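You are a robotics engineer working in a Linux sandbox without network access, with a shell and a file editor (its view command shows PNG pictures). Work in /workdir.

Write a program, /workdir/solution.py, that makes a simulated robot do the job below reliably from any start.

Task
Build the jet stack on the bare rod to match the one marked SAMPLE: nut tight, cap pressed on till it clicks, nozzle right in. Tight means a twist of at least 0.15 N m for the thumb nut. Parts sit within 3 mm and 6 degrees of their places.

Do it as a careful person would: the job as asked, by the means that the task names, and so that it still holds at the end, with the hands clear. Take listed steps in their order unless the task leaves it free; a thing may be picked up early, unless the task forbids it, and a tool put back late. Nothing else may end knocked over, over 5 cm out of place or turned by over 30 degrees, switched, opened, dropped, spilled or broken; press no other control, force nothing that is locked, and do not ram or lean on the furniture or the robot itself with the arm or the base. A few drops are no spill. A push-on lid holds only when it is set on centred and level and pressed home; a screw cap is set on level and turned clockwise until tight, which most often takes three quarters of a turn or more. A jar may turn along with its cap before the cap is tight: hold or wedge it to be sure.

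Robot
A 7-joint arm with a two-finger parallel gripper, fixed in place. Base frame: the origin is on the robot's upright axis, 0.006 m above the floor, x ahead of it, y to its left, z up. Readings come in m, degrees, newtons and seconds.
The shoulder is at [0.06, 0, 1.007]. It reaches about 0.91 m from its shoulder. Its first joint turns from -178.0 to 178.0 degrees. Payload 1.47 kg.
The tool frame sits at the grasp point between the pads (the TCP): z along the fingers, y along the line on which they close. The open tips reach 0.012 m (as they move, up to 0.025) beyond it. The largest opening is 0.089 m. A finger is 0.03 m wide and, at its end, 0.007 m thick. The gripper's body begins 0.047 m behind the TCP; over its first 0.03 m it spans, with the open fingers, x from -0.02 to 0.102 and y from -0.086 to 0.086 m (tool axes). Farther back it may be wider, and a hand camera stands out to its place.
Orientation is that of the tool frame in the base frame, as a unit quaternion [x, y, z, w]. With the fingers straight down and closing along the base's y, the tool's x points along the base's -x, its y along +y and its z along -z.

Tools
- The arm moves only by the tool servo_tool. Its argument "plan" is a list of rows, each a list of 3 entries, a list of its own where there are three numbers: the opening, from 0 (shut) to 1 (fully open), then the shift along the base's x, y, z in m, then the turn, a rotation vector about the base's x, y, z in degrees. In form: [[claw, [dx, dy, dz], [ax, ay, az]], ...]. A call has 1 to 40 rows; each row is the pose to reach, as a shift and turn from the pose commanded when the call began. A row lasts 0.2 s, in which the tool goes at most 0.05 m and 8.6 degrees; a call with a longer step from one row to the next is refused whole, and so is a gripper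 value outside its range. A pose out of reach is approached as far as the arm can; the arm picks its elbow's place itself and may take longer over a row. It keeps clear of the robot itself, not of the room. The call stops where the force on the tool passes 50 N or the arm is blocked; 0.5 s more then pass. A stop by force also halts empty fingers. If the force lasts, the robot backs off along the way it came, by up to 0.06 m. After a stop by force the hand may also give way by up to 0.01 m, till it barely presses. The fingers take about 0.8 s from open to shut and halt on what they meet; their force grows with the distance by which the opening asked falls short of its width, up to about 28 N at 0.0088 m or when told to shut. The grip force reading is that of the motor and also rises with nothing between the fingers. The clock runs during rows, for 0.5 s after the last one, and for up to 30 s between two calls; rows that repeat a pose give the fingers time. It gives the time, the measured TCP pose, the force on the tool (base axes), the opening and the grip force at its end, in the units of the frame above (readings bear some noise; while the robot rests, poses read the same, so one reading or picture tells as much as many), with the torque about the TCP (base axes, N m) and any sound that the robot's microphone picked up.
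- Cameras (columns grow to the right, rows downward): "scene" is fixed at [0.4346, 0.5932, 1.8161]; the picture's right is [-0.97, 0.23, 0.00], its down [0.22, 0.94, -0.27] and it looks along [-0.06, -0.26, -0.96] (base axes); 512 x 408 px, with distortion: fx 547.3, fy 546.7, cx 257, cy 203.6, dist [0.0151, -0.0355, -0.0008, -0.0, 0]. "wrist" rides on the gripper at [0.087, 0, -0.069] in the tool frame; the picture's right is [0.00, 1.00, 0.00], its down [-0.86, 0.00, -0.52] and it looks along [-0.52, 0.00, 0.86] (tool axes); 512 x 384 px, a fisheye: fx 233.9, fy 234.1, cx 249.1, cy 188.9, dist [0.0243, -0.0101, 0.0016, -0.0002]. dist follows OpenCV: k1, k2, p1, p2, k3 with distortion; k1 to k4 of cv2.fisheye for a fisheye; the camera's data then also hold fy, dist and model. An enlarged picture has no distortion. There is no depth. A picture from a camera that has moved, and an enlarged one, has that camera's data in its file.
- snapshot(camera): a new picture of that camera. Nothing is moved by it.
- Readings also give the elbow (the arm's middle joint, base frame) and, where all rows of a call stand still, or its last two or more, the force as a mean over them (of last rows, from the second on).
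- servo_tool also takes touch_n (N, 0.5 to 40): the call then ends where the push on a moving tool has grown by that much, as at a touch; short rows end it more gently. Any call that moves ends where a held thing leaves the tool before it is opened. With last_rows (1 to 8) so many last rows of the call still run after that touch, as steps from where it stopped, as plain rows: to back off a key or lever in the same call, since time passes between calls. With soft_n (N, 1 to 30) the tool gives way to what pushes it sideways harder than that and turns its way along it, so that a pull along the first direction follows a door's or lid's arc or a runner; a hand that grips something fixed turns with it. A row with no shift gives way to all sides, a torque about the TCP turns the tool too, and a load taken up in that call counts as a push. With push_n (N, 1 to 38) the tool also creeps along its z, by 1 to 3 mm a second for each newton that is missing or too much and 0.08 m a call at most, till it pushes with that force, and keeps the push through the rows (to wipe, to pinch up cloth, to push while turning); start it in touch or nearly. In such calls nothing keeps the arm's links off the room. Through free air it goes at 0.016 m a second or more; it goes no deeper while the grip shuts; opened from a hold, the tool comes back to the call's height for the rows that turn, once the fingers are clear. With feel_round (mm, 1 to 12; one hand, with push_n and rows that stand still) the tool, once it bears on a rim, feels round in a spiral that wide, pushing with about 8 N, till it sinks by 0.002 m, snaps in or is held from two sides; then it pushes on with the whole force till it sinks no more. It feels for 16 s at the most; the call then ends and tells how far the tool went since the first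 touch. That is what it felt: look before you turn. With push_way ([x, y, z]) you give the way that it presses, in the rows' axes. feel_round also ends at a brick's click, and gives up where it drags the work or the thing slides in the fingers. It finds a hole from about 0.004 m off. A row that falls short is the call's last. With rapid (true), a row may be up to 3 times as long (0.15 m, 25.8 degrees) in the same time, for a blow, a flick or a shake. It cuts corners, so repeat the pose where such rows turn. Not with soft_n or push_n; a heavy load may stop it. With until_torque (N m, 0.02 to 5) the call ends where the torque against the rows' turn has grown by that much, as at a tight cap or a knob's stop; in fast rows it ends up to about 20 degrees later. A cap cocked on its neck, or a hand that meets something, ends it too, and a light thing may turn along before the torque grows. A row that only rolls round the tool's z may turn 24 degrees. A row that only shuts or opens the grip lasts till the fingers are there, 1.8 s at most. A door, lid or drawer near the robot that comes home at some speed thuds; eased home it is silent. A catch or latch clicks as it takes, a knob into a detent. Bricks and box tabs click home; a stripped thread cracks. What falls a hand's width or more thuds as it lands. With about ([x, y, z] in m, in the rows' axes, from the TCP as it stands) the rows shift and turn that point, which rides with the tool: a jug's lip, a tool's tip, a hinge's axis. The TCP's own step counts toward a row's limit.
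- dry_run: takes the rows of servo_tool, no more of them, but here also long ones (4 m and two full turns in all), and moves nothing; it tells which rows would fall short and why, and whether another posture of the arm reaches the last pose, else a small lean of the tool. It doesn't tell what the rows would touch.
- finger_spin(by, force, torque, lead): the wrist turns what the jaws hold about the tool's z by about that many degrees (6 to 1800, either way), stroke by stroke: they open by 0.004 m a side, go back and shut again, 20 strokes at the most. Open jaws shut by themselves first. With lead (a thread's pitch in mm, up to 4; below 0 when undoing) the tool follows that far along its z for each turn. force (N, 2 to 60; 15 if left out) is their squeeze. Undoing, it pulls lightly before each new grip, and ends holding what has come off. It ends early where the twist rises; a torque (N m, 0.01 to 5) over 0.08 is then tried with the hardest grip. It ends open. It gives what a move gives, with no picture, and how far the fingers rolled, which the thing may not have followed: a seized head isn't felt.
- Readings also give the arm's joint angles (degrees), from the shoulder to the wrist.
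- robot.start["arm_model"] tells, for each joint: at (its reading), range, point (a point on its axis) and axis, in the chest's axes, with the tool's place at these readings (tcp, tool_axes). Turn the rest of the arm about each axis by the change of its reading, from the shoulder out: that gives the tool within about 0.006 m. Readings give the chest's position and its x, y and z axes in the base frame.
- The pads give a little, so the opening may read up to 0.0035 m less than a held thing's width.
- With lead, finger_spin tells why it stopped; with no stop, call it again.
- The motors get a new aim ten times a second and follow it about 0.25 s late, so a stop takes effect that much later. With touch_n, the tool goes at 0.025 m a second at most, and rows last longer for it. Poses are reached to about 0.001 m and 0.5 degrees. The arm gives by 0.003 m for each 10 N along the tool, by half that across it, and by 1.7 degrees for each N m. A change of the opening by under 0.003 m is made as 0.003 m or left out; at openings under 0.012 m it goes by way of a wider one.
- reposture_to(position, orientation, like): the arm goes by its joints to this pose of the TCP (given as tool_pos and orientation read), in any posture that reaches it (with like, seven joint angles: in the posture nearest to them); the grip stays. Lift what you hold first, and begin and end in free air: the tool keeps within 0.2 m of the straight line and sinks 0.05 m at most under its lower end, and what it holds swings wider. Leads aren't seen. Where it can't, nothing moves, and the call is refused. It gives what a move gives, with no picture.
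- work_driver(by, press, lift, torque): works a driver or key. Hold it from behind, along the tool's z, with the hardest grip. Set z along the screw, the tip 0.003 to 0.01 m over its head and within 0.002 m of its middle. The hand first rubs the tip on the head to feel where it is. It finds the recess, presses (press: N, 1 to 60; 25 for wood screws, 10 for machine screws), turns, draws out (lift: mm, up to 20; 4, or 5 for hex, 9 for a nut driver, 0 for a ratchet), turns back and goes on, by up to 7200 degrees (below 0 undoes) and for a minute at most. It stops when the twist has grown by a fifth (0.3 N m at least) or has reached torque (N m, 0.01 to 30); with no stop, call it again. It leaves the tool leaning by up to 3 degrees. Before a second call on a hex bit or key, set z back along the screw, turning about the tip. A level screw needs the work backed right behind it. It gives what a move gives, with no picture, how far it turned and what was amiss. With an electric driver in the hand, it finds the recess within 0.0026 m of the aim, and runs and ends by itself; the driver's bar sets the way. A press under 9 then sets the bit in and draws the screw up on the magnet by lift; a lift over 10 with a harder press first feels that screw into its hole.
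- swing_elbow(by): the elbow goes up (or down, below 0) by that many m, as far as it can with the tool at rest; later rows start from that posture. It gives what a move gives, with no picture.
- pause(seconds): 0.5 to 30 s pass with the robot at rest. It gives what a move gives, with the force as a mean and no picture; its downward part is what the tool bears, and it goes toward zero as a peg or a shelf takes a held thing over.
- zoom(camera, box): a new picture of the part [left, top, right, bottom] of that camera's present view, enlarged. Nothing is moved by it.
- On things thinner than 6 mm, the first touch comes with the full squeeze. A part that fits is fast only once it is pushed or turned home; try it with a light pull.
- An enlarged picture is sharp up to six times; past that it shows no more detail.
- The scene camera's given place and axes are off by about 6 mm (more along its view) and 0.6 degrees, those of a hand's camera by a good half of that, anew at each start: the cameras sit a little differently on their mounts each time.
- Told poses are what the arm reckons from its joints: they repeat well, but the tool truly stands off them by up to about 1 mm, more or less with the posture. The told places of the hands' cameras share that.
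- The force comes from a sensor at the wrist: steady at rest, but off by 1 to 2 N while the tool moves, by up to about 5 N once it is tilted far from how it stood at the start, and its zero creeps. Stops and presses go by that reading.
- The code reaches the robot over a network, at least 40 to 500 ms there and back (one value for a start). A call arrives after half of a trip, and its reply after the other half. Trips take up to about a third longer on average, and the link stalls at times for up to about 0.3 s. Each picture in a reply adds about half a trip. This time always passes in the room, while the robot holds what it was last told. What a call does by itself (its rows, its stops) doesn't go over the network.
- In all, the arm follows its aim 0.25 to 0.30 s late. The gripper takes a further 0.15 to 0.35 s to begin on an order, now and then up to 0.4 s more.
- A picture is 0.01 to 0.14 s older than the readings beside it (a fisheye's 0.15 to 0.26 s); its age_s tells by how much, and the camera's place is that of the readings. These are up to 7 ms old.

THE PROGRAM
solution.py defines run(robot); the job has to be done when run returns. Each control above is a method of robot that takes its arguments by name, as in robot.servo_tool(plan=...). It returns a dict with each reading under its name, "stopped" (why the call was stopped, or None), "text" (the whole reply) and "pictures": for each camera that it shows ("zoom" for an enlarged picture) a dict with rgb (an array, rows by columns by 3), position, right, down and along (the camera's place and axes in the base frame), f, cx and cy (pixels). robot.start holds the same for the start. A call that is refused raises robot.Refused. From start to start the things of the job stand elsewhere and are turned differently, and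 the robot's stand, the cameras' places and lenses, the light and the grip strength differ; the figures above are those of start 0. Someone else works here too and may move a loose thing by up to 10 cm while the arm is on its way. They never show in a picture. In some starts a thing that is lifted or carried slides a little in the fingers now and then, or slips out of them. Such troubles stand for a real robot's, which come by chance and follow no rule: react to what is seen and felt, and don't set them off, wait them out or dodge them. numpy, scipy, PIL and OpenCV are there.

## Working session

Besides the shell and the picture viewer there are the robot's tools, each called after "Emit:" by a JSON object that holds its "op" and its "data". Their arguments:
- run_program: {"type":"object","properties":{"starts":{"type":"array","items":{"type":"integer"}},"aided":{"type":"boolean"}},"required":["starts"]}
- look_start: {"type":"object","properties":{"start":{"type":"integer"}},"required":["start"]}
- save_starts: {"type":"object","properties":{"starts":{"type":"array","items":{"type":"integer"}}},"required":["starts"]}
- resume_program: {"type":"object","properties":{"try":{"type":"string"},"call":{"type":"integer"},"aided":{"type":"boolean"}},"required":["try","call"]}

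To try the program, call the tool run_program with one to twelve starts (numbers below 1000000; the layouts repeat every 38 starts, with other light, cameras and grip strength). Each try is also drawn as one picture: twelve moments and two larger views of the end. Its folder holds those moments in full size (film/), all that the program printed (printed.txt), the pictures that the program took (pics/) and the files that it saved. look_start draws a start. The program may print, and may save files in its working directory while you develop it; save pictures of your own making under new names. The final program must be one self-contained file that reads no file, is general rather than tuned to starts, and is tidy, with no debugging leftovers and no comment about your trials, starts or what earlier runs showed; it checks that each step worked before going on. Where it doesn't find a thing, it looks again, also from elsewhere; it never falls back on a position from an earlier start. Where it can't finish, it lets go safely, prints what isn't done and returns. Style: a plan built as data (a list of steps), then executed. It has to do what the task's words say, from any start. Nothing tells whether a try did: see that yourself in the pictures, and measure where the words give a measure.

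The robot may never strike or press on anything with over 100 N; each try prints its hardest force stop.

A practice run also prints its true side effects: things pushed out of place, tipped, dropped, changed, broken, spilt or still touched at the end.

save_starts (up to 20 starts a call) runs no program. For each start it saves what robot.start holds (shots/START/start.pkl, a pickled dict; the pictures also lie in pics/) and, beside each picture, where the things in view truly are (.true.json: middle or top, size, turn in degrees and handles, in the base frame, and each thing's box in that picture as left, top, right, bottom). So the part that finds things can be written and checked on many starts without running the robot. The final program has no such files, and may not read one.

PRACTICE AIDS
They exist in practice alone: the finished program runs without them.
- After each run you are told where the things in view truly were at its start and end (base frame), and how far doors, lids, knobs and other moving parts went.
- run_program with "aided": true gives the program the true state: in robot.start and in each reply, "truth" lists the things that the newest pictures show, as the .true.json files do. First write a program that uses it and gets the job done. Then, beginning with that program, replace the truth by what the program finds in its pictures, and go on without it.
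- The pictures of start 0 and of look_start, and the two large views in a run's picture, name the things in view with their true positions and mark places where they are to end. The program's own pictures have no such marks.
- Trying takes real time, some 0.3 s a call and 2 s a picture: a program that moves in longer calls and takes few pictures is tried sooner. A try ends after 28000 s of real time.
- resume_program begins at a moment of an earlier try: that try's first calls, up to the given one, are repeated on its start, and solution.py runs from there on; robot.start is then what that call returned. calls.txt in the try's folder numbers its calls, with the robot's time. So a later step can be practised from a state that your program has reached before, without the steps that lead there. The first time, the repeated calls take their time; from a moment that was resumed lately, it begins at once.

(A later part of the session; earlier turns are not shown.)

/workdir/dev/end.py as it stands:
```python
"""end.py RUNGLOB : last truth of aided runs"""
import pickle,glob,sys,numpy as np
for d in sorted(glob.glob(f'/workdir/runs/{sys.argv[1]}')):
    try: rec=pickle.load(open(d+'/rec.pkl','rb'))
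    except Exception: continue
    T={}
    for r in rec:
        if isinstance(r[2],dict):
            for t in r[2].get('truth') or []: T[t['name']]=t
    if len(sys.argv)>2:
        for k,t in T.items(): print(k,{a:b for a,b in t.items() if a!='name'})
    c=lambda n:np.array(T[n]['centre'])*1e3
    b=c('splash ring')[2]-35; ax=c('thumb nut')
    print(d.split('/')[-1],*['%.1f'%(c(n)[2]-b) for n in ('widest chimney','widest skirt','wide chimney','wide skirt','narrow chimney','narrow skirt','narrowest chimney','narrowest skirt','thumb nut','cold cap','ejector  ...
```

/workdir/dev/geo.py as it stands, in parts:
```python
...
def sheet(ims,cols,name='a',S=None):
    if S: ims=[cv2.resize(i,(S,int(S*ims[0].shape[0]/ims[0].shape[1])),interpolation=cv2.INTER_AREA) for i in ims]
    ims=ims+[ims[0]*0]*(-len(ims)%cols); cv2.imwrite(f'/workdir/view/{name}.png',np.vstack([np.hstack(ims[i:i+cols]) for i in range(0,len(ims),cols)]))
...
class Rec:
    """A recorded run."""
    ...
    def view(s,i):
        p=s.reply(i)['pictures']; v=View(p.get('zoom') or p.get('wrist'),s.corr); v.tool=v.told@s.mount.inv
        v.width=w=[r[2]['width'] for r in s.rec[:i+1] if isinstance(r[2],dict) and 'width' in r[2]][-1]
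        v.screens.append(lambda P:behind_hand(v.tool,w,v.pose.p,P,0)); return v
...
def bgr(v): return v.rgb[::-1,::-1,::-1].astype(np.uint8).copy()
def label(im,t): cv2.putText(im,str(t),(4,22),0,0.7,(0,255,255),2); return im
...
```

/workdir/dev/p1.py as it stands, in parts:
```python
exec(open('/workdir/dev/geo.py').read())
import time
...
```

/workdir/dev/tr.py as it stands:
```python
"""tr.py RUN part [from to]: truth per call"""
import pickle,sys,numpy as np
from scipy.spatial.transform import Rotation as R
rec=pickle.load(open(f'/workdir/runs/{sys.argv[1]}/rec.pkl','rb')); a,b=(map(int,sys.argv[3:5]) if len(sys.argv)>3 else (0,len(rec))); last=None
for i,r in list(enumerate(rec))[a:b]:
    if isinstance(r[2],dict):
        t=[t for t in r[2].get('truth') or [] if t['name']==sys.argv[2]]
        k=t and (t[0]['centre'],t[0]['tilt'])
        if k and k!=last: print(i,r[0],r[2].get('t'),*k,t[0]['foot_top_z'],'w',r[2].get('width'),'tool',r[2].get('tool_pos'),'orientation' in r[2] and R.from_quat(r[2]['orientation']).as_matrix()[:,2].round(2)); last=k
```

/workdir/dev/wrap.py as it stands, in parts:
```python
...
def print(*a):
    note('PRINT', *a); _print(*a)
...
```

Emit:
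{"op": "run_program", "data": {"starts": [21,23,26,29,30,31,32,33,34,35,36,37], "aided": true}}

```text
start 21: the program ran to its end; ended at 1027 s after 590 calls; force stops 0; side effects: none; picture: runs/028_start21/film.png
truly, at the start (base frame, m): splash ring middle [0.583, 0.43, 0.741], turned 112.0 degrees; widest chimney middle [0.515, 0.323, 0.752], turned 153.0 degrees; widest skirt middle [0.623, -0.305, 0.746], turned 4.0 degrees; wide chimney middle [0.499, 0.189, 0.75], turned -72.0 degrees; wide skirt middle [0.721, 0.051, 0.746], turned 2.0 degrees; narrow chimney middle [0.495, -0.014, 0.749], turned -179.0 degrees; narrow skirt middle [0.651, -0.207, 0.746], turned 6.0 degrees; narrowest chimney middle [0.565, 0.197, 0.748], turned 39.0 degrees; narrowest skirt middle [0.574, 0.281, 0.743], turned 136.0 degrees; ejector nozzle middle [0.656, -0.038, 0.744], turned -90.0 degrees; thumb nut middle [0.328, -0.236, 0.742], turned -17.0 degrees; cold cap middle [0.521, -0.161, 0.743], turned -66.0 degrees
truly, at the end (base frame, m): splash ring middle [0.589, 0.1, 0.771], turned -127.0 degrees; widest chimney middle [0.589, 0.1, 0.782], turned 128.0 degrees; widest skirt middle [0.589, 0.1, 0.799], turned 70.0 degrees; wide chimney middle [0.589, 0.099, 0.817], turned -91.0 degrees; wide skirt middle [0.589, 0.099, 0.832], turned 44.0 degrees; narrow chimney middle [0.589, 0.1, 0.849], turned -174.0 degrees; narrow skirt middle [0.589, 0.1, 0.863], turned 54.0 degrees; narrowest chimney middle [0.589, 0.1, 0.879], turned 25.0 degrees; narrowest skirt middle [0.589, 0.1, 0.889], turned 110.0 degrees; ejector nozzle middle [0.574, 0.045, 0.753], turned 163.0 degrees; cold cap middle [0.589, 0.099, 0.919], turned -35.0 degrees
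Could not put the thumb nut in its place: it slipped out of the fingers
Could not put the thumb nut in its place: the thumb nut is not in the fingers
Could not put the ejector nozzle in its place: it slipped out of the fingers
The stack is built: nut tight, cap clicked on, nozzle right in.

start 23: the program ran to its end; ended at 966 s after 434 calls; force stops 0; side effects: none; picture: runs/028_start23/film.png
truly, at the start (base frame, m): splash ring middle [0.037, 0.492, 0.735], turned 71.0 degrees; widest chimney middle [0.126, 0.458, 0.746], turned -1.0 degrees; widest skirt middle [0.391, 0.238, 0.74], turned 117.0 degrees; wide chimney middle [0.502, 0.238, 0.744], turned 95.0 degrees; wide skirt middle [0.218, 0.369, 0.74], turned 147.0 degrees; narrow chimney middle [0.26, 0.271, 0.743], turned -157.0 degrees; narrow skirt middle [0.595, 0.23, 0.74], turned 141.0 degrees; narrowest chimney middle [0.557, 0.265, 0.742], turned -165.0 degrees; narrowest skirt middle [0.375, 0.486, 0.737], turned -21.0 degrees; ejector nozzle middle [0.553, 0.351, 0.738], turned -66.0 degrees; thumb nut middle [0.437, 0.149, 0.737], turned -98.0 degrees; cold cap middle [0.621, 0.115, 0.737], turned 119.0 degrees
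truly, at the end (base frame, m): splash ring middle [0.348, 0.376, 0.765], turned 37.0 degrees; widest chimney middle [0.349, 0.376, 0.776], turned -38.0 degrees; widest skirt middle [0.349, 0.376, 0.793], turned 128.0 degrees; wide chimney middle [0.349, 0.376, 0.811], turned 71.0 degrees; wide skirt middle [0.349, 0.376, 0.826], turned 173.0 degrees; narrow chimney middle [0.349, 0.377, 0.843], turned -133.0 degrees; narrow skirt middle [0.349, 0.376, 0.857], turned 169.0 degrees; narrowest chimney middle [0.35, 0.376, 0.873], turned -151.0 degrees; narrowest skirt middle [0.349, 0.376, 0.883], turned -30.0 degrees; ejector nozzle middle [0.393, 0.34, 0.748], turned 173.0 degrees; cold cap middle [0.349, 0.376, 0.913], turned 155.0 degrees
Could not put the widest chimney in its place: it slipped out of the fingers
Could not put the narrow chimney in its place: it slipped out of the fingers
Could not put the narrowest chimney in its place: it slipped out of the fingers
The stack is built: nut tight, cap clicked on, nozzle right in.

start 26: the program ran to its end; ended at 868 s after 383 calls; force stops 0; side effects: none; picture: runs/028_start26/film.png
truly, at the start (base frame, m): splash ring middle [0.155, 0.699, 0.736], turned -26.0 degrees; widest chimney middle [0.142, 0.505, 0.747], turned 103.0 degrees; widest skirt middle [0.659, 0.364, 0.741], turned -126.0 degrees; wide chimney middle [0.494, 0.25, 0.745], turned -166.0 degrees; wide skirt middle [0.253, 0.549, 0.741], turned 77.0 degrees; narrow chimney middle [0.218, 0.383, 0.744], turned 80.0 degrees; narrow skirt middle [0.381, 0.371, 0.741], turned 148.0 degrees; narrowest chimney middle [0.636, 0.248, 0.743], turned -157.0 degrees; narrowest skirt middle [0.338, 0.416, 0.738],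 turned 9.0 degrees; ejector nozzle middle [0.576, 0.525, 0.739], turned -61.0 degrees; thumb nut middle [0.433, 0.288, 0.738], turned 142.0 degrees; cold cap middle [0.753, 0.346, 0.738], turned 172.0 degrees
truly, at the end (base frame, m): splash ring middle [0.383, 0.516, 0.766], turned 94.0 degrees; widest chimney middle [0.383, 0.515, 0.777], turned 95.0 degrees; widest skirt middle [0.384, 0.515, 0.794], turned -106.0 degrees; wide chimney middle [0.384, 0.515, 0.812], turned -161.0 degrees; wide skirt middle [0.383, 0.516, 0.827], turned 88.0 degrees; narrow chimney middle [0.383, 0.516, 0.844], turned 106.0 degrees; narrow skirt middle [0.383, 0.516, 0.858], turned 119.0 degrees; narrowest chimney middle [0.383, 0.516, 0.874], turned -133.0 degrees; narrowest skirt middle [0.383, 0.515, 0.884], turned -9.0 degrees; ejector nozzle middle [0.43, 0.484, 0.749], turned 161.0 degrees; cold cap middle [0.383, 0.515, 0.914], turned -142.0 degrees
Could not put the widest skirt in its place: the widest skirt is not in the fingers
The stack is built: nut tight, cap clicked on, nozzle right in.

start 29: the program ran to its end; ended at 751 s after 330 calls; force stops 0; side effects: none; picture: runs/028_start29/film.png
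truly, at the start (base frame, m): splash ring middle [0.389, 0.41, 0.752], turned 161.0 degrees; widest chimney middle [0.453, 0.214, 0.763], turned -132.0 degrees; widest skirt middle [0.712, 0.127, 0.757], turned -29.0 degrees; wide chimney middle [0.77, 0.209, 0.761], turned -60.0 degrees; wide skirt middle [0.361, 0.303, 0.757], turned -99.0 degrees; narrow chimney middle [0.249, 0.422, 0.76], turned -155.0 degrees; narrow skirt middle [0.525, 0.124, 0.757], turned -35.0 degrees; narrowest chimney middle [0.591, 0.036, 0.759], turned -60.0 degrees; narrowest skirt middle [0.265, 0.314, 0.754], turned 67.0 degrees; ejector nozzle middle [0.558, 0.184, 0.755], turned -77.0 degrees; thumb nut middle [0.831, -0.075, 0.754], turned 122.0 degrees; cold cap middle [0.769, -0.029, 0.754], turned -16.0 degrees
truly, at the end (base frame, m): splash ring middle [0.532, 0.293, 0.782], turned -176.0 degrees; widest chimney middle [0.532, 0.293, 0.793], turned -129.0 degrees; widest skirt middle [0.532, 0.293, 0.81], turned 9.0 degrees; wide chimney middle [0.532, 0.293, 0.828], turned -16.0 degrees; wide skirt middle [0.532, 0.293, 0.843], turned -126.0 degrees; narrow chimney middle [0.532, 0.293, 0.86], turned 154.0 degrees; narrow skirt middle [0.532, 0.293, 0.874], turned -11.0 degrees; narrowest chimney middle [0.532, 0.293, 0.89], turned -22.0 degrees; ejector nozzle middle [0.57, 0.252, 0.764], turned 164.0 degrees; cold cap middle [0.531, 0.293, 0.93], turned 37.0 degrees
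The stack is built: nut tight, cap clicked on, nozzle right in.

start 30: the program ran to its end; ended at 710 s after 353 calls; force stops 0; side effects: none; picture: runs/028_start30/film.png
truly, at the start (base frame, m): splash ring middle [0.206, 0.401, 0.744], turned -24.0 degrees; widest chimney middle [0.563, 0.317, 0.755], turned 59.0 degrees; widest skirt middle [0.35, 0.21, 0.749], turned -37.0 degrees; wide chimney middle [0.389, 0.066, 0.753], turned -165.0 degrees; wide skirt middle [0.285, 0.3, 0.749], turned 145.0 degrees; narrow chimney middle [0.456, 0.093, 0.752], turned 5.0 degrees; narrow skirt middle [0.412, 0.387, 0.749], turned 7.0 degrees; narrowest chimney middle [0.537, -0.101, 0.751], turned 150.0 degrees; narrowest skirt middle [0.522, 0.393, 0.746], turned 6.0 degrees; ejector nozzle middle [0.577, 0.23, 0.747], turned -38.0 degrees; thumb nut middle [0.654, -0.043, 0.745], turned 28.0 degrees; cold cap middle [0.583, 0.047, 0.746], turned 99.0 degrees
truly, at the end (base frame, m): splash ring middle [0.448, 0.282, 0.774], turned -67.0 degrees; widest chimney middle [0.447, 0.281, 0.785], turned 76.0 degrees; widest skirt middle [0.447, 0.282, 0.802], turned -64.0 degrees; wide chimney middle [0.448, 0.282, 0.82], turned 157.0 degrees; wide skirt middle [0.448, 0.281, 0.835], turned 62.0 degrees; narrow chimney middle [0.448, 0.281, 0.852], turned 13.0 degrees; narrow skirt middle [0.448, 0.281, 0.866], turned -16.0 degrees; narrowest chimney middle [0.447, 0.281, 0.882], turned -158.0 degrees; narrowest skirt middle [0.447, 0.281, 0.891], turned -2.0 degrees; ejector nozzle middle [0.477, 0.233, 0.756], turned 139.0 degrees; cold cap middle [0.447, 0.281, 0.922], turned 131.0 degrees
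The stack is built: nut tight, cap clicked on, nozzle right in.

start 31: the program ran to its end; ended at 867 s after 383 calls; force stops 0; side effects: none; picture: runs/028_start31/film.png
truly, at the start (base frame, m): splash ring middle [0.314, 0.359, 0.753], turned 69.0 degrees; widest chimney middle [0.625, 0.24, 0.764], turned -58.0 degrees; widest skirt middle [0.529, -0.021, 0.758], turned 99.0 degrees; wide chimney middle [0.497, 0.092, 0.762], turned -131.0 degrees; wide skirt middle [0.409, 0.136, 0.758], turned -150.0 degrees; narrow chimney middle [0.396, 0.382, 0.761], turned -146.0 degrees; narrow skirt middle [0.672, 0.147, 0.758], turned -40.0 degrees; narrowest chimney middle [0.812, -0.012, 0.76], turned 82.0 degrees; narrowest skirt middle [0.453, 0.297, 0.755], turned 178.0 degrees; ejector nozzle middle [0.578, 0.063, 0.756], turned -43.0 degrees; thumb nut middle [0.692, -0.05, 0.755], turned 110.0 degrees; cold cap middle [0.792, -0.169, 0.755], turned 42.0 degrees
truly, at the end (base frame, m): splash ring middle [0.554, 0.184, 0.783], turned 17.0 degrees; widest chimney middle [0.554, 0.183, 0.794], turned -52.0 degrees; widest skirt middle [0.555, 0.184, 0.811], turned 101.0 degrees; wide chimney middle [0.555, 0.184, 0.829], turned -125.0 degrees; wide skirt middle [0.555, 0.183, 0.844], turned -169.0 degrees; narrow chimney middle [0.555, 0.183, 0.861], turned 176.0 degrees; narrow skirt middle [0.555, 0.183, 0.875], turned -22.0 degrees; narrowest chimney middle [0.555, 0.183, 0.891], turned 128.0 degrees; narrowest skirt middle [0.555, 0.183, 0.901], turned 162.0 degrees; ejector nozzle middle [0.588, 0.137, 0.766], turned 124.0 degrees; cold cap middle [0.554, 0.183, 0.931], turned 64.0 degrees
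Could not put the narrow skirt in its place: it slipped out of the fingers
The stack is built: nut tight, cap clicked on, nozzle right in.

start 32: the program ran to its end; ended at 856 s after 384 calls; force stops 0; side effects: none; picture: runs/028_start32/film.png
truly, at the start (base frame, m): splash ring middle [0.428, 0.345, 0.748], turned 150.0 degrees; widest chimney middle [0.465, 0.449, 0.759], turned 24.0 degrees; widest skirt middle [0.846, 0.154, 0.753], turned 23.0 degrees; wide chimney middle [0.86, 0.058, 0.757], turned 33.0 degrees; wide skirt middle [0.285, 0.446, 0.753], turned -74.0 degrees; narrow chimney middle [0.527, 0.079, 0.756], turned 87.0 degrees; narrow skirt middle [0.659, -0.004, 0.753], turned 126.0 degrees; narrowest chimney middle [0.539, 0.184, 0.755], turned -65.0 degrees; narrowest skirt middle [0.665, 0.376, 0.75], turned 86.0 degrees; ejector nozzle middle [0.722, 0.188, 0.751], turned -17.0 degrees; thumb nut middle [0.716, -0.069, 0.75], turned -37.0 degrees; cold cap middle [0.577, 0.135, 0.75], turned -100.0 degrees
truly, at the end (base frame, m): splash ring middle [0.57, 0.307, 0.778], turned 143.0 degrees; widest chimney middle [0.569, 0.307, 0.789], turned 11.0 degrees; widest skirt middle [0.569, 0.307, 0.806], turned 80.0 degrees; wide chimney middle [0.57, 0.307, 0.824], turned 95.0 degrees; wide skirt middle [0.57, 0.307, 0.839], turned -117.0 degrees; narrow chimney middle [0.57, 0.307, 0.856], turned 104.0 degrees; narrow skirt middle [0.569, 0.307, 0.87], turned 163.0 degrees; narrowest chimney middle [0.569, 0.307, 0.886], turned -53.0 degrees; narrowest skirt middle [0.569, 0.307, 0.896], turned 97.0 degrees; ejector nozzle middle [0.607, 0.265, 0.761], turned 153.0 degrees; cold cap middle [0.569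, 0.307, 0.926], turned -63.0 degrees
The stack is built: nut tight, cap clicked on, nozzle right in.

start 33: the program ran to its end; ended at 788 s after 368 calls; force stops 0; side effects: none; picture: runs/028_start33/film.png
truly, at the start (base frame, m): splash ring middle [0.008, 0.77, 0.752], turned 114.0 degrees; widest chimney middle [0.111, 0.687, 0.763], turned -137.0 degrees; widest skirt middle [0.178, 0.448, 0.757], turned 173.0 degrees; wide chimney middle [0.409, 0.56, 0.761], turned -118.0 degrees; wide skirt middle [0.256, 0.59, 0.757], turned 43.0 degrees; narrow chimney middle [0.265, 0.336, 0.76], turned -4.0 degrees; narrow skirt middle [0.601, 0.275, 0.757], turned -125.0 degrees; narrowest chimney middle [0.129, 0.511, 0.759], turned -150.0 degrees; narrowest skirt middle [0.053, 0.564, 0.754], turned 126.0 degrees; ejector nozzle middle [0.338, 0.399, 0.755], turned -70.0 degrees; thumb nut middle [0.476, 0.064, 0.754], turned 96.0 degrees; cold cap middle [0.369, 0.224, 0.754], turned 33.0 degrees
truly, at the end (base frame, m): splash ring middle [0.28, 0.488, 0.782], turned 24.0 degrees; widest chimney middle [0.28, 0.487, 0.793], turned 178.0 degrees; widest skirt middle [0.28, 0.487, 0.81], turned 178.0 degrees; wide chimney middle [0.28, 0.488, 0.828], turned -122.0 degrees; wide skirt middle [0.28, 0.487, 0.843], turned 24.0 degrees; narrow chimney middle [0.28, 0.487, 0.86], turned 28.0 degrees; narrow skirt middle [0.28, 0.487, 0.874], turned -67.0 degrees; narrowest chimney middle [0.28, 0.488, 0.89], turned -164.0 degrees; narrowest skirt middle [0.28, 0.487, 0.9], turned 91.0 degrees; ejector nozzle middle [0.313, 0.441, 0.765], turned 102.0 degrees; cold cap middle [0.28, 0.487, 0.93], turned 58.0 degrees
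Could not put the cold cap in its place: the cold cap is not where it was
The stack is built: nut tight, cap clicked on, nozzle right in.

start 34: the program ran to its end; ended at 736 s after 381 calls; force stops 0; side effects: none; picture: runs/028_start34/film.png
truly, at the start (base frame, m): splash ring middle [0.265, 0.4, 0.743], turned 21.0 degrees; widest chimney middle [0.184, 0.532, 0.754], turned 82.0 degrees; widest skirt middle [0.511, 0.189, 0.748], turned -45.0 degrees; wide chimney middle [0.582, 0.235, 0.752], turned -122.0 degrees; wide skirt middle [0.344, 0.283, 0.748], turned 168.0 degrees; narrow chimney middle [0.391, 0.163, 0.751], turned -15.0 degrees; narrow skirt middle [0.601, 0.029, 0.748], turned 85.0 degrees; narrowest chimney middle [0.456, 0.149, 0.75], turned 140.0 degrees; narrowest skirt middle [0.427, 0.101, 0.745], turned 24.0 degrees; ejector nozzle middle [0.594, 0.156, 0.746], turned -15.0 degrees; thumb nut middle [0.81, 0.025, 0.744], turned -136.0 degrees; cold cap middle [0.699, 0.132, 0.745], turned -16.0 degrees
truly, at the end (base frame, m): splash ring middle [0.471, 0.314, 0.773], turned 8.0 degrees; widest chimney middle [0.471, 0.313, 0.784], turned 44.0 degrees; widest skirt middle [0.472, 0.313, 0.801], turned 28.0 degrees; wide chimney middle [0.472, 0.314, 0.819], turned -95.0 degrees; wide skirt middle [0.471, 0.313, 0.834], turned -170.0 degrees; narrow chimney middle [0.471, 0.314, 0.851], turned 27.0 degrees; narrow skirt middle [0.471, 0.313, 0.865], turned 122.0 degrees; narrowest chimney middle [0.472, 0.313, 0.881], turned 151.0 degrees; narrowest skirt middle [0.472, 0.313, 0.891], turned 48.0 degrees; ejector nozzle middle [0.509, 0.271, 0.755], turned 139.0 degrees; cold cap middle [0.471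, 0.313, 0.921], turned 10.0 degrees
The stack is built: nut tight, cap clicked on, nozzle right in.

start 35: the program ran to its end; ended at 2566 s after 1136 calls; force stops 0; side effects: none; picture: runs/028_start35/film.png
truly, at the start (base frame, m): splash ring middle [0.402, 0.258, 0.745], turned -54.0 degrees; widest chimney middle [0.381, 0.578, 0.756], turned -118.0 degrees; widest skirt middle [0.6, 0.153, 0.75], turned 112.0 degrees; wide chimney middle [0.644, 0.076, 0.754], turned 31.0 degrees; wide skirt middle [0.318, 0.378, 0.75], turned 71.0 degrees; narrow chimney middle [0.449, 0.175, 0.753], turned -120.0 degrees; narrow skirt middle [0.728, 0.195, 0.75], turned -27.0 degrees; narrowest chimney middle [0.527, 0.087, 0.752], turned 119.0 degrees; narrowest skirt middle [0.441, 0.474, 0.747], turned -114.0 degrees; ejector nozzle middle [0.721, 0.072, 0.748], turned -42.0 degrees; thumb nut middle [0.631, -0.136, 0.746], turned 108.0 degrees; cold cap middle [0.699, -0.036, 0.747], turned 124.0 degrees
truly, at the end (base frame, m): splash ring middle [0.571, 0.252, 0.775], turned -29.0 degrees; widest chimney middle [0.571, 0.252, 0.786], turned -163.0 degrees; widest skirt middle [0.571, 0.251, 0.803], turned 101.0 degrees; wide chimney middle [0.571, 0.252, 0.821], turned 50.0 degrees; wide skirt middle [0.57, 0.252, 0.836], turned 15.0 degrees; narrow chimney middle [0.57, 0.252, 0.853], turned -136.0 degrees; narrow skirt middle [0.57, 0.252, 0.867], turned -10.0 degrees; narrowest chimney middle [0.57, 0.252, 0.883], turned 131.0 degrees; narrowest skirt middle [0.147, -0.083, 0.053], turned -71.0 degrees; ejector nozzle middle [0.721, 0.072, 0.748], turned -42.0 degrees; cold cap middle [0.699, -0.036, 0.747], turned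 124.0 degrees
Could not put the widest skirt in its place: the widest skirt is not in the fingers
Could not put the narrowest skirt in its place: the narrowest skirt is not on its seat
Could not put the narrowest skirt in its place: the narrowest skirt is not to be seen
Could not put the narrowest skirt in its place: the narrowest skirt is not to be seen
Could not put the narrowest skirt in its place: the narrowest skirt is not to be seen
Could not put the narrowest skirt in its place: the narrowest skirt is not to be seen
Could not put the narrowest skirt in its place: the narrowest skirt is not to be seen
Could not put the narrowest skirt in its place: the narrowest skirt is not to be seen
Could not put the narrowest skirt in its place: the narrowest skirt is not to be seen
Could not put the narrowest skirt in its place: the narrowest skirt is not to be seen
Could not put the narrowest skirt in its place: the narrowest skirt is not to be seen
Could not put the narrowest skirt in its place: the narrowest skirt is not to be seen
Could not put the narrowest skirt in its place: the narrowest skirt is not to be seen
Not done: put the narrowest skirt in its place; put the thumb nut in its place; tighten the thumb nut; put the cold cap in its place; press the cold cap on till it clicks; put the ejector nozzle in its place; push the ejector nozzle right in; take the hand clear

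start 36: the program ran to its end; ended at 720 s after 346 calls; force stops 0; side effects: none; picture: runs/028_start36/film.png
truly, at the start (base frame, m): splash ring middle [0.433, 0.434, 0.749], turned 170.0 degrees; widest chimney middle [0.43, 0.263, 0.76], turned -156.0 degrees; widest skirt middle [0.666, -0.125, 0.754], turned 18.0 degrees; wide chimney middle [0.69, -0.001, 0.758], turned 30.0 degrees; wide skirt middle [0.364, 0.366, 0.754], turned 131.0 degrees; narrow chimney middle [0.334, 0.484, 0.757], turned -5.0 degrees; narrow skirt middle [0.511, 0.093, 0.754], turned -170.0 degrees; narrowest chimney middle [0.646, -0.041, 0.756], turned 151.0 degrees; narrowest skirt middle [0.565, 0.19, 0.751], turned -55.0 degrees; ejector nozzle middle [0.613, 0.126, 0.752], turned -18.0 degrees; thumb nut middle [0.64, 0.029, 0.75], turned -74.0 degrees; cold cap middle [0.89, -0.014, 0.751], turned -28.0 degrees
truly, at the end (base frame, m): splash ring middle [0.565, 0.289, 0.779], turned -180.0 degrees; widest chimney middle [0.565, 0.288, 0.79], turned 177.0 degrees; widest skirt middle [0.565, 0.289, 0.807], turned 62.0 degrees; wide chimney middle [0.565, 0.288, 0.825], turned 65.0 degrees; wide skirt middle [0.565, 0.288, 0.84], turned 90.0 degrees; narrow chimney middle [0.566, 0.288, 0.857], turned -46.0 degrees; narrow skirt middle [0.565, 0.289, 0.871], turned -145.0 degrees; narrowest chimney middle [0.566, 0.289, 0.887], turned -174.0 degrees; narrowest skirt middle [0.565, 0.289, 0.897], turned -47.0 degrees; ejector nozzle middle [0.597, 0.242, 0.761], turned 119.0 degrees; cold cap middle [0.565, 0.288, 0.927], turned 42.0 degrees
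The stack is built: nut tight, cap clicked on, nozzle right in.

start 37: the program ran to its end; ended at 720 s after 326 calls; force stops 0; side effects: none; picture: runs/028_start37/film.png
truly, at the start (base frame, m): splash ring middle [0.241, 0.548, 0.741], turned 158.0 degrees; widest chimney middle [0.471, 0.548, 0.752], turned 54.0 degrees; widest skirt middle [0.577, 0.197, 0.746], turned 150.0 degrees; wide chimney middle [0.691, 0.403, 0.75], turned 30.0 degrees; wide skirt middle [0.19, 0.437, 0.746], turned -42.0 degrees; narrow chimney middle [0.56, 0.396, 0.749], turned 20.0 degrees; narrow skirt middle [0.758, 0.211, 0.746], turned 37.0 degrees; narrowest chimney middle [0.414, 0.347, 0.748], turned 128.0 degrees; narrowest skirt middle [0.324, 0.483, 0.743], turned 113.0 degrees; ejector nozzle middle [0.627, 0.298, 0.744], turned -47.0 degrees; thumb nut middle [0.67, 0.095, 0.743], turned -83.0 degrees; cold cap middle [0.553, 0.283, 0.743], turned -126.0 degrees
truly, at the end (base frame, m): splash ring middle [0.457, 0.437, 0.771], turned 106.0 degrees; widest chimney middle [0.458, 0.436, 0.782], turned -3.0 degrees; widest skirt middle [0.458, 0.436, 0.799], turned -171.0 degrees; wide chimney middle [0.458, 0.436, 0.817], turned 78.0 degrees; wide skirt middle [0.458, 0.436, 0.832], turned -82.0 degrees; narrow chimney middle [0.458, 0.436, 0.849], turned 27.0 degrees; narrow skirt middle [0.458, 0.436, 0.863], turned 62.0 degrees; narrowest chimney middle [0.458, 0.436, 0.879], turned 131.0 degrees; narrowest skirt middle [0.458, 0.436, 0.889], turned 96.0 degrees; ejector nozzle middle [0.5, 0.398, 0.754], turned 150.0 degrees; cold cap middle [0.458, 0.436, 0.919], turned -98.0 degrees
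The stack is built: nut tight, cap clicked on, nozzle right in.
```

```bash
cd /workdir && W=200 dev/lg 028_start35 "STEP put the narrowest skirt" | head -40; python dev/tr.py 028_start35 'narrowest skirt' | head -30; python dev/end.py '028*'
```

```text
STEP put the narrowest skirt in its place
MARK 238 238
 #239 {rows: 21, d: [-128.3, 221.7, -147.2]} t 478.1 p [442.3 473.7 812.2] F [-0.5 -0.1 -0.3] w 38.0 0.1 
begin get at the narrowest skirt 1.0637 0.04 0.0
pick narrowest skirt 0.8322 [-1.53 1.21 -0.34] lean 0.0
 #242 {rows: 1, d: [-1.3, 1.1, 0.0]} t 480.9 p [441.9 474.8 812.4] F [-0.1 -0.1 -0.4] w 38.0 0.1 
 #243 {touch_n: 3.0, rows: 13, d: [0.0, 0.0, -47.8]} t 484.4 p [441.5 474.6 765.2] F [-0.3 -0.1 -0.1] w 38.0 0.0 
 #244 {rows: 1, d: [0.0, 0.0, 0.0]} t 486.5 p [441.5 474.6 765.1] F [-0.3 0. 0. ] w 30.0 27.4 
 #245 {rows: 4, d: [0.0, 0.0, 47.8]} t 488.1 p [441.7 474.5 812.1] F [-0.2 0. -0.4] w 30.0 27.9 
held narrowest skirt 0.742 shift [-0.28 -0.33 0.75] turn [-0.35 -0.16 -0.05] w 30.0
 #248 {rows: 14, d: [129.3, -223.5, 152.5]} t 493.6 p [571. 251.2 964.3] F [-0.2 -0.2 -0.6] w 30.0 27.5 
begin get to the stand 0.0372 0.04 0.3898
stand 0.5184 [-0.01 0.21 -0.57]
held narrowest skirt 0.7575 shift [ 0.01 -0.01 -0.03] turn [ 0.01 -0.05 -0. ] w 30.0
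 #252 {rows: 1, d: [0.3, -0.7, -0.0]} t 497.7 p [570.9 250.4 964.9] F [-0.1 0. -0.2] w 30.0 27.3 
 #253 {touch_n: 7, rows: 19, d: [-0.0, 0.0, -29.6]} t 502.3 p [570.9 250.9 934.8] F [ 0.1 0.2 -0.3] w 30.0 27.3 
 #254 {rows: 1, d: [0.0, 0.0, 0.0]} t 503.4 p [571. 250.9 935. ] F [ 0.2 0.2 -0.2] w 30.0 27.7 
 #255 {touch_n: 7, rows: 18, d: [-0.0, 0.0, -27.4]} t 507.8 p [571.4 251.3 910.8] F [-1.2 -0.7 5. ] w 30.0 27.2 
offer narrowest skirt [0. 0. 0.] [0.02 0.57 0.15]
 #256 {rows: 1, d: [0.0, 0.0, 0.0]} t 509.9 p [571.5 251.2 910.6] F [-0.3 -0.2 0.2] w 38.3 0.2 
 #257 {rows: 5, d: [-0.3, -0.3, 60.0]} t 511.7 p [570.7 250.3 967.9] F [ 0. -0.3 0. ] w 38.3 0.2 
seated narrowest skirt 0.16 [-0.13 0.13 -2.99] 0.6299
 #260 {rows: 14, d: [-17.8, -64.4, 48.6]} t 517.2 p [ 552.9 185.6 1016.7] F [-0.6 -0.1 -0.2] w 38.3 0.0 {heard: thud, thud, thud, thud} 
on stand narrowest skirt 0.2938 [ 3.57 2.96 13.22] 1.7028
 #263 {rows: 22, d: [-28.8, 39.3, -4.3]} t 524.6 p [ 523.7 225.3 1012.5] F [-0.2 0.3 0.2] w 38.3 0.0 
 #264 {rows: 18, d: [-20.7, 33.0, 4.1]} t 529.0 p [ 503.1 258.7 1016.3] F [0.2 0.3 0.2] w 38.3 0.0 
on stand narrowest skirt 0.1477 [ 4.01 -3.76 -10.2 ] 0.1028
PRINT Could not put the narrowest skirt in its place: the narrowest skirt is not on its seat
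STEP put the narrowest skirt in its place
MARK 266 266
 #267 {rows: 22, d: [27.2, -42.1, -3.4]} t 536.4 p [ 530.5 216.3 1012.6] F [-0.7 0.1 -0.2] w 38.3 0.1 
 #268 {rows: 18, d: [22.1, -30.4, 3.5]} t 540.9 p [ 553. 185.4 1016.7] F [-0.7 -0.2 0. ] w 38.3 0.0 
on stand narrowest skirt 0.2682 [ 3.95 3.34 14.32] 0.5778
 #271 {rows: 21, d: [-28.0, 38.6, -3.7]} t 548.0 p [ 524.1 224.7 1012.2] F [-0.7 -0.1 0. ] w 38.3 0.1 
 #272 {rows: 18, d: [-21.7, 33.7, 3.5]} t 552.5 p [ 503.1 258.7 1016.3] F [-0.1 0.2 0.8] w 38.3 0.1 
on stand narrowest skirt 0.1467 [-4.73 4.03 13.91] 0.2771
 #275 {rows: 4, d: [34.3, -0.5, 23.8]} t 556.1 p [ 537.5 257.3 1040. ] F [-0.2 0. -0.4] w 38.3 0.2 
scan [234.33 12.86 0. ] None 0.0 None
 #279 {rows: 3, d: [-16.2, -10.8, -0.3]} t 561.8 p [ 521.1 246.3 1039.9] F [-0.3 -0.3 -0.3] w 38.3 0.1 
 #282 {rows: 21, d: [75.9, -143.6, -16.0]} t 568.9 p [ 596.9 102.7 1023.7] F [-0.6 -0.3 -0.3] w 38.3 0.0 
0 start 0.0 [0.441, 0.474, 0.747] 0 [0.74, 0.754] w 0.0888 tool [0.3157, -0.0565, 1.1827] [-0.  0. -1.]
245 servo_tool 488.1 [0.441, 0.474, 0.794] 0 [0.787, 0.801] w 0.03 tool [0.4417, 0.4745, 0.8121] [-0.    0.01 -1.  ]
248 servo_tool 493.6 [0.57, 0.251, 0.946] 0 [0.939, 0.953] w 0.03 tool [0.571, 0.2512, 0.9643] [ 0.  0. -1.]
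249 pause 494.9 [0.57, 0.252, 0.946] 0 [0.939, 0.953] w 0.03 tool [0.5707, 0.2515, 0.9646] [ 0.  0. -1.]
252 servo_tool 497.7 [0.57, 0.251, 0.947] 0 [0.94, 0.954] w 0.03 tool [0.5709, 0.2504, 0.9649] [ 0.01  0.01 -1.  ]
253 servo_tool 502.3 [0.57, 0.251, 0.917] 0 [0.909, 0.924] w 0.03 tool [0.5709, 0.2509, 0.9348] [ 0.01  0.   -1.  ]
255 servo_tool 507.8 [0.571, 0.251, 0.893] 0 [0.886, 0.9] w 0.03 tool [0.5714, 0.2513, 0.9108] [ 0.01  0.01 -1.  ]
256 servo_tool 509.9 [0.568, 0.239, 0.934] 135 [0.914, 0.953] w 0.0383 tool [0.5715, 0.2512, 0.9106] [ 0.01  0.01 -1.  ]
257 servo_tool 511.7 [0.569, 0.239, 0.936] 110 [0.914, 0.957] w 0.0383 tool [0.5707, 0.2503, 0.9679] [ 0.01  0.01 -1.  ]
260 servo_tool 517.2 [0.147, -0.083, 0.053] 180 [0.046, 0.06] w 0.0383 tool [0.5529, 0.1856, 1.0167] [ 0.08  0.26 -0.96]
028_start21 46.0 63.0 81.0 96.0 113.0 127.0 143.0 153.0 166.0 183.0 17.0 noz 56.0 93
028_start23 46.0 63.0 81.0 96.0 113.0 127.0 143.0 153.0 167.0 183.0 18.0 noz 56.9 94
028_start26 46.0 63.0 81.0 96.0 113.0 127.0 143.0 153.0 167.0 183.0 18.0 noz 56.3 94
028_start29 46.0 63.0 81.0 96.0 113.0 127.0 143.0 153.0 167.0 183.0 17.0 noz 56.6 94
028_start30 46.0 63.0 81.0 96.0 113.0 127.0 143.0 152.0 166.0 183.0 17.0 noz 56.6 94
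028_start31 46.0 63.0 81.0 96.0 113.0 127.0 143.0 153.0 167.0 183.0 18.0 noz 57.2 94
028_start32 46.0 63.0 81.0 96.0 113.0 127.0 143.0 153.0 167.0 183.0 18.0 noz 56.6 94
028_start33 46.0 63.0 81.0 96.0 113.0 127.0 143.0 153.0 167.0 183.0 18.0 noz 56.6 94
028_start34 46.0 63.0 81.0 96.0 113.0 127.0 143.0 153.0 166.0 183.0 17.0 noz 56.6 94
028_start35 46.0 63.0 81.0 96.0 113.0 127.0 143.0 -687.0 6.0 7.0 8.0 noz 226.6 90
028_start36 46.0 63.0 81.0 96.0 113.0 127.0 143.0 153.0 166.0 183.0 17.0 noz 56.0 94
028_start37 46.0 63.0 81.0 96.0 113.0 127.0 143.0 153.0 166.0 183.0 18.0 noz 56.6 94
```

```bash
cd /workdir && cat > /tmp/a.py <<'E'
exec(open('/workdir/dev/geo.py').read())
r=Rec('028_start35')
for i in (255,256,257,258,260):
    print(i,r.rec[i][2]['text'][:700].replace('\n',' | '));print()
    print([ (t['name'],t['centre'],t['tilt']) for t in r.rec[i][2]['truth'] if 'narrowest' in t['name']])
ims=[label(cv2.resize(bgr(r.view(i)),(400,400)),i) for i in (251,259,262)]
sheet(ims,3)
E
python /tmp/a.py; sed -n 255,262p runs/028_start35/calls.txt | cut -c1-250; grep -h "^offer narrowest skirt" -B1 runs/02[2-8]*/log.txt | grep touch_n | sed 's/.*F \(\[[^]]*\]\).* w \([0-9.]* [0-9.]*\) J[^]]*\]/\1 \2/' | cut -c1-70
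```

```text
255 t: 507.8 | tool_pos: [0.5714, 0.2513, 0.9108] | orientation: [0.991, -0.137, 0.005, -0.004] | wrist_force: [-1.2, -0.7, 5.0] | moment: [-0.07, 0.05, -0.02] | width: 0.03 | finger_force: 27.2 | joint angles: [17.4, 21.7, 10.2, 98.6, -4.3, 59.5, 44.7] | elbow: [0.2059, 0.0559, 1.26] | joints allow a turn about the tool's z of: [140.0, -250.0] | chest position: [-0.0001, -0.0001, 1.0071] | chest axes: [[1.0, 0.0, 0.0001], [0.0, 1.0, 0.0001], [-0.0001, -0.0001, 1.0]]

[('narrowest chimney', [0.571, 0.252, 0.883], 0), ('narrowest skirt', [0.571, 0.251, 0.893], 0)]
256 t: 509.9 | tool_pos: [0.5715, 0.2512, 0.9106] | orientation: [0.991, -0.135, 0.003, -0.004] | wrist_force: [-0.3, -0.2, 0.2] | mean force: [-0.53, -0.11, 3.01] | moment: [-0.03, -0.02, -0.03] | width: 0.0383 | finger_force: 0.2 | joint angles: [17.3, 21.8, 10.2, 98.4, -4.2, 59.6, 44.5] | elbow: [0.2069, 0.056, 1.2601] | joints allow a turn about the tool's z of: [140.0, -250.0] | chest position: [-0.0, 0.0, 1.0071] | chest axes: [[1.0, 0.0, 0.0], [0.0, 1.0, 0.0], [0.0, 0.0, 1.0]]

[('narrowest chimney', [0.57, 0.252, 0.883], 0), ('narrowest skirt', [0.568, 0.239, 0.934], 135)]
257 t: 511.7 | tool_pos: [0.5707, 0.2503, 0.9679] | orientation: [0.991, -0.136, 0.004, -0.004] | wrist_force: [0.0, -0.3, 0.0] | moment: [-0.01, 0.01, -0.03] | width: 0.0383 | finger_force: 0.2 | joint angles: [17.3, 18.9, 10.4, 93.0, -3.5, 67.9, 44.0] | elbow: [0.194, 0.0518, 1.2679] | joints allow a turn about the tool's z of: [140.0, -230.0] | chest position: [-0.0, 0.0, 1.0071] | chest axes: [[1.0, 0.0, 0.0], [0.0, 1.0, 0.0], [0.0, 0.0, 1.0]]

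[('narrowest chimney', [0.57, 0.252, 0.883], 0), ('narrowest skirt', [0.569, 0.239, 0.936], 110)]
258 t: 512.9 | tool_pos: [0.5706, 0.2502, 0.9679] | orientation: [0.991, -0.136, 0.004, -0.004] | wrist_force: [0.2, -0.2, -0.1] | mean force: [0.17, -0.28, -0.1] | moment: [-0.02, 0.04, -0.02] | width: 0.0383 | finger_force: 0.1 | joint angles: [17.3, 18.9, 10.4, 93.0, -3.5, 67.9, 44.0] | elbow: [0.194, 0.0518, 1.2679] | chest position: [-0.0, 0.0, 1.0071] | chest axes: [[1.0, 0.0, 0.0], [0.0, 1.0, 0.0], [0.0, 0.0, 1.0]]

[('narrowest chimney', [0.57, 0.252, 0.883], 0), ('narrowest skirt', [0.569, 0.239, 0.936], 110)]
260 t: 517.2 | tool_pos: [0.5529, 0.1856, 1.0167] | orientation: [-0.596, 0.792, 0.08, 0.108] | wrist_force: [-0.6, -0.1, -0.2] | moment: [-0.02, -0.07, -0.04] | width: 0.0383 | finger_force: 0.0 | joint angles: [14.3, 2.9, 1.3, 108.3, 14.9, 61.2, 115.4] | elbow: [0.1251, 0.018, 1.2967] | joints allow a turn about the tool's z of: [60.0, -290.0] | chest position: [-0.0, 0.0, 1.0071] | chest axes: [[1.0, 0.0, 0.0], [0.0, 1.0, 0.0], [0.0, 0.0, 1.0]] | heard: thud, thud, thud, thud

[('narrowest chimney', [0.57, 0.252, 0.883], 0), ('narrowest skirt', [0.147, -0.083, 0.053], 180)]
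255 507.8 s servo_tool
256 509.9 s servo_tool
257 511.7 s servo_tool
258 512.9 s pause
259 513.2 s zoom
260 517.2 s servo_tool
261 518.5 s pause
262 518.8 s zoom
[-0.3  0.9  5.3] 30.0 21.3  
[-0.5 -0.8 -0.3] 30.0 22.6  STOP stopped in row 18: TOUCH
[-1.3 -1.3  5.6] 29.9 18.6  
[0.6 0.5 1.3] 29.9 27.6  STOP stopped in row 18: TOUCH
[-1.4 -0.7  5.1] 30.1 27.4  
[-0.2  0.2  0.2] 29.6 22.6  STOP stopped in row 18: TOUCH
[-0.8  1.1  0.6] 30.1 27.9  STOP stopped in row 18: TOUCH
[-0.2 -0.2  0.2] 29.9 28.0  STOP stopped in row 17: TOUCH
[-1.7 -2.3  5.3] 30.0 17.9  
[ 0.1 -0.4  1.8] 30.1 22.0  STOP stopped in row 18: TOUCH
[-0.2 -0.2 -0.4] 29.7 27.6  STOP stopped in row 18: TOUCH
[-0.6 -1.1  3.6] 29.7 20.6  
[ 0.1 -0.1  0.4] 30.0 22.0  STOP stopped in row 18: TOUCH
[-0.3  0.  -0.3] 30.0 27.4  STOP stopped in row 18: TOUCH
[-1.5 -2.3  4.2] 30.0 24.9  
[-0.2  0.2 -0.1] 30.0 22.5  STOP stopped in row 18: TOUCH
[-0.2 -0.2 -0.4] 29.7 27.7  STOP stopped in row 18: TOUCH
[0.3 0.5 1.1] 30.0 28.0  STOP stopped in row 18: TOUCH
[-1.2 -2.3  5.4] 30.0 27.4  
[ 0.  -0.5 -0.3] 30.0 24.7  STOP stopped in row 18: TOUCH
[-0.1  0.6  0.8] 30.0 27.7  STOP stopped in row 18: TOUCH
[0.6 0.3 0.9] 29.6 22.7  STOP stopped in row 18: TOUCH
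[-0.9 -0.6  4.8] 30.0 19.7  
[0.1 0.7 4.9] 30.0 21.9  
[-0.5  0.2  0.6] 30.0 24.7  STOP stopped in row 18: TOUCH
[-0.2 -0.4  0.6] 29.7 19.8  STOP stopped in row 18: TOUCH
[-3.5 -0.8  5.5] 30.0 27.7  
[-0.3 -0.4 -0.1] 29.9 22.6  STOP stopped in row 18: TOUCH
[-0.3 -1.   2.7] 30.0 27.2  
[ 0.6  0.1 -0.8] 29.6 21.7  STOP stopped in row 18: TOUCH
[-2.6 -1.6  6. ] 30.0 23.8  
[-2.4 -0.6  5.6] 30.0 27.0  
[ 0.2 -0.3  0.1] 30.0 22.5  STOP stopped in row 18: TOUCH
[-0.7  0.4  4.3] 30.0 27.7  
[-2.6 -1.3  5.2] 29.9 27.4  
[-1.3 -0.5  6.2] 30.0 27.5  
[ 0.1 -1.4  0.6] 30.0 27.5  STOP stopped in row 17: TOUCH
[ 0.6 -1.1  4.8] 30.0 27.5  
[-1.3 -2.5  5.2] 29.6 23.0  
[-1.5 -1.   4.7] 29.6 20.9  
[-1.2 -0.7  5. ] 30.0 27.2  
[-2.5 -1.2  4.9] 30.1 22.6  
[-0.9 -1.4  4.3] 30.0 22.7  
```

View /workdir/view/a.png

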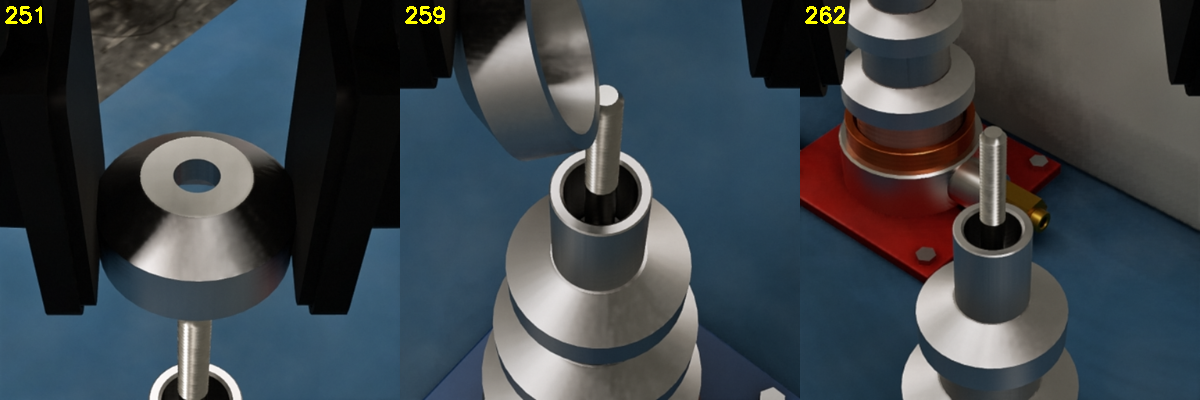

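```bash
cd /workdir && cat > dev/jump.py <<'E'
import pickle,glob,sys,numpy as np
rel=[];oth=[]
for d in sorted(glob.glob('/workdir/runs/'+sys.argv[1])):
    try: rec=pickle.load(open(d+'/rec.pkl','rb'))
    except Exception: continue
    prev=None
    for i,(n,k,r) in enumerate(rec):
        if not isinstance(r,dict) or 'width' not in r or not r.get('truth'): continue
        T={t['name']:t for t in r['truth']}
        if prev:
            pr,PT=prev; release=pr['finger_force']>5 and r['finger_force']<5 and r['width']>pr['width']+.003 and pr['width']>.005
            for nm in T:
                if nm not in PT: continue
                a,b=PT[nm],T[nm]; dy=abs((b['yaw']-a['yaw']+180)%360-180); dp=np.linalg.norm(np.subtract(a['centre'],b['centre']))*1e3
                dist={m:np.linalg.norm(np.subtract(PT[m]['centre'],pr['tool_pos'])) for m in PT}
                near=min(dist,key=dist.get)==nm and dist[nm]<.04
                if release and dist[nm]<.12:
                    if near: rel.append((d[14:],i,nm,dy,round(dp),pr['wrist_force']))
                    elif dy>4: oth.append(('rel',d[14:],i,nm,dy,round(dp),pr['wrist_force']))
                elif dist[nm]>.05 and np.linalg.norm(np.subtract(b['centre'],r['tool_pos']))>.05 and dy>3 and dp<5: oth.append((n,d[14:],i,nm,dy,round(dp),r['wrist_force']))
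        prev=r,T
print(len(rel),'releases; loaded',sum(r[5][2]>2.5 for r in rel))
for r in rel:
    if r[3]>3 and 'nozzle' not in r[2]: print(r)
print(len(oth)); [print(o) for o in oth[:30]]
E
python dev/jump.py '02[2-8]*'
```

```text
540 releases; loaded 264
('022_start8', 186, 'wide skirt', 44.0, 30, [1.6, -0.5, -0.9])
('023_start8', 72, 'wide skirt', 32.0, 58, [2.3, 3.0, -1.3])
('027_start18', 285, 'narrow skirt', 5.0, 19, [-4.1, 2.2, 7.5])
('028_start35', 256, 'narrowest skirt', 70.0, 43, [-1.2, -0.7, 5.0])
('028_start37', 182, 'narrow skirt', 4.0, 15, [2.1, -0.3, -1.5])
0
```

```bash
cd /workdir && W=170 dev/lg 028_start37 "STEP put the narrow skirt" | sed -n 8,26p; python dev/tr.py 028_start37 'narrow skirt' 176 190; echo; grep -B4 -A1 " #285 " runs/027_start18/log.txt | cut -c1-190;  python dev/tr.py 027_start18 'narrow skirt' 280 290
```

```text
 #170 {rows: 1, d: [0.0, 0.0, 0.0]} t 311.2 p [760.7 212.4 766.4] F [ 0. -0.3 -0.2] w 38.8 22.7 
 #171 {rows: 5, d: [0.0, 0.0, 48.1]} t 312.8 p [759.8 212.4 814.3] F [ 0.3 0. -0.7] w 38.8 23.0 
held narrow skirt 0.7694 shift [-0.02 -0.22 -1.48] turn [-0.26 0.58 0.21] w 38.8
 #174 {rows: 13, d: [-303.4, 227.3, 149.9]} t 317.6 p [456.6 439.8 964. ] F [-0.1 -0.7 -0.5] w 38.8 22.3 
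begin get to the stand 0.0577 0.04 20.5778
stand 0.5274 [ 0.7 -1.53 1.26]
held narrow skirt 0.7719 shift [0.04 0.03 0.01] turn [-0.03 0.03 0.01] w 38.8
 #178 {rows: 1, d: [0.6, -1.5, 0.0]} t 320.5 p [457.9 439.2 964. ] F [ 0.3 -0.6 -0.5] w 38.8 23.2 
 #179 {touch_n: 7, rows: 18, d: [0.0, -0.0, -27.4]} t 324.8 p [457.5 439. 937. ] F [ 0.3 -0.4 -0.7] w 38.8 23.1 
 #180 {rows: 1, d: [-0.0, 0.0, 0.0]} t 325.6 p [457.5 439. 937.2] F [ 0.4 -0.6 -0.8] w 38.8 23.3 
 #181 {touch_n: 7, rows: 24, d: [0.0, -0.0, -56.4]} t 331.0 p [458.2 438. 879.3] F [ 2.1 -0.3 -1.5] w 38.8 22.1 
offer narrow skirt [0. 0. 0.] [ 0.73 0.35 -3.74]
 #182 {rows: 1, d: [0.0, 0.0, 0.0]} t 332.3 p [457.8 438.6 880.8] F [ 0.5 -0.7 -0.4] w 46.8 0.3 
 #183 {rows: 6, d: [-0.9, -21.1, 56.2]} t 334.1 p [456.7 417.8 937. ] F [ 0.3 -0.4 -0.2] w 46.8 0.0 
seated narrow skirt 0.7279 [0.84 0.12 1.48] 0.2007
STEP put the narrowest chimney in its place
MARK 185 185
 #186 {rows: 8, d: [-43.8, -70.6, -118.3]} t 338.8 p [413.2 346.9 818.3] F [ 0. -0.4 -0.3] w 26.8 0.0 
begin get at the narrowest chimney 0.5699 0.0197 0.0
176 zoom None [0.457, 0.437, 0.944] 0 [0.934, 0.954] w None tool None False
178 servo_tool 320.5 [0.458, 0.436, 0.944] 0 [0.934, 0.954] w 0.0388 tool [0.4579, 0.4392, 0.964] [ 0.02  0.36 -0.93]
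179 servo_tool 324.8 [0.458, 0.436, 0.917] 0 [0.907, 0.927] w 0.0388 tool [0.4575, 0.439, 0.937] [ 0.02  0.35 -0.93]
181 servo_tool 331.0 [0.458, 0.435, 0.878] 4 [0.866, 0.89] w 0.0388 tool [0.4582, 0.438, 0.8793] [ 0.01  0.35 -0.94]
182 servo_tool 332.3 [0.458, 0.436, 0.863] 0 [0.853, 0.873] w 0.0468 tool [0.4578, 0.4386, 0.8808] [ 0.02  0.35 -0.94]

begin put the narrow skirt down 3.9639 0.0071 71.188
  #282 servo_tool {'rows': 1, 'd': [0.0, 0.0, 0.0]} t 575.2 p [477.  269.5 827. ] F [-0.3  1.3 -1.3] M [0.07 0.07 0.12] w 38.6 20.4 J [  -3   53   18   84   37   95 -140]  
  #283 servo_tool {'touch_n': 3.0, 'rows': 16, 'd': [0.0, 0.0, -50.0]} t 579.2 p [477.4 269.8 779.7] F [ 0.   1.2 -0.7] M [0.07 0.08 0.12] w 38.6 21.1 J [  -2   59   18   82   36   93 -142] 
  #284 servo_tool {'push_n': 6, 'push_way': [0, 0, -1], 'rows': 40, 'd': [-13.3, 11.3, -2.1]} t 588.1 p [463.2 283.6 782.3] F [-4.1  2.2  7.5] M [-0.06  0.02  0.  ] w 38.6 25.5 J [  32   21 
  #285 servo_tool {'rows': 1, 'd': [0.0, 0.0, 0.0]} t 590.0 p [463.3 283.4 782.3] F [-0.7  0.8  0.1] M [-0.11 -0.13  0.  ] w 46.8 0.1 J [  32   21    3  123   -2   36 -104]  
  #286 servo_tool {'rows': 4, 'd': [0.3, -2.2, 42.6]} t 591.6 p [464.1 279.  821.5] F [-0.6  0.8  0.4] M [-0.11 -0.11  0.  ] w 46.8 0.0 J [  31   16    4  123   -2   41 -104]  
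280 zoom None [0.386, 0.294, 0.806] 142 [0.786, 0.827] w None tool None False
281 servo_tool 574.2 [0.463, 0.282, 0.816] 48 [0.794, 0.838] w 0.0386 tool [0.4773, 0.2693, 0.8271] [-0.72  0.61 -0.32]
283 servo_tool 579.2 [0.463, 0.282, 0.769] 48 [0.747, 0.791] w 0.0386 tool [0.4774, 0.2698, 0.7797] [-0.72  0.61 -0.32]
284 servo_tool 588.1 [0.466, 0.281, 0.769] 53 [0.746, 0.793] w 0.0386 tool [0.4632, 0.2836, 0.7823] [-0.01 -0.   -1.  ]
285 servo_tool 590.0 [0.478, 0.272, 0.758] 0 [0.748, 0.768] w 0.0468 tool [0.4633, 0.2834, 0.7823] [-0.01 -0.   -1.  ]
```

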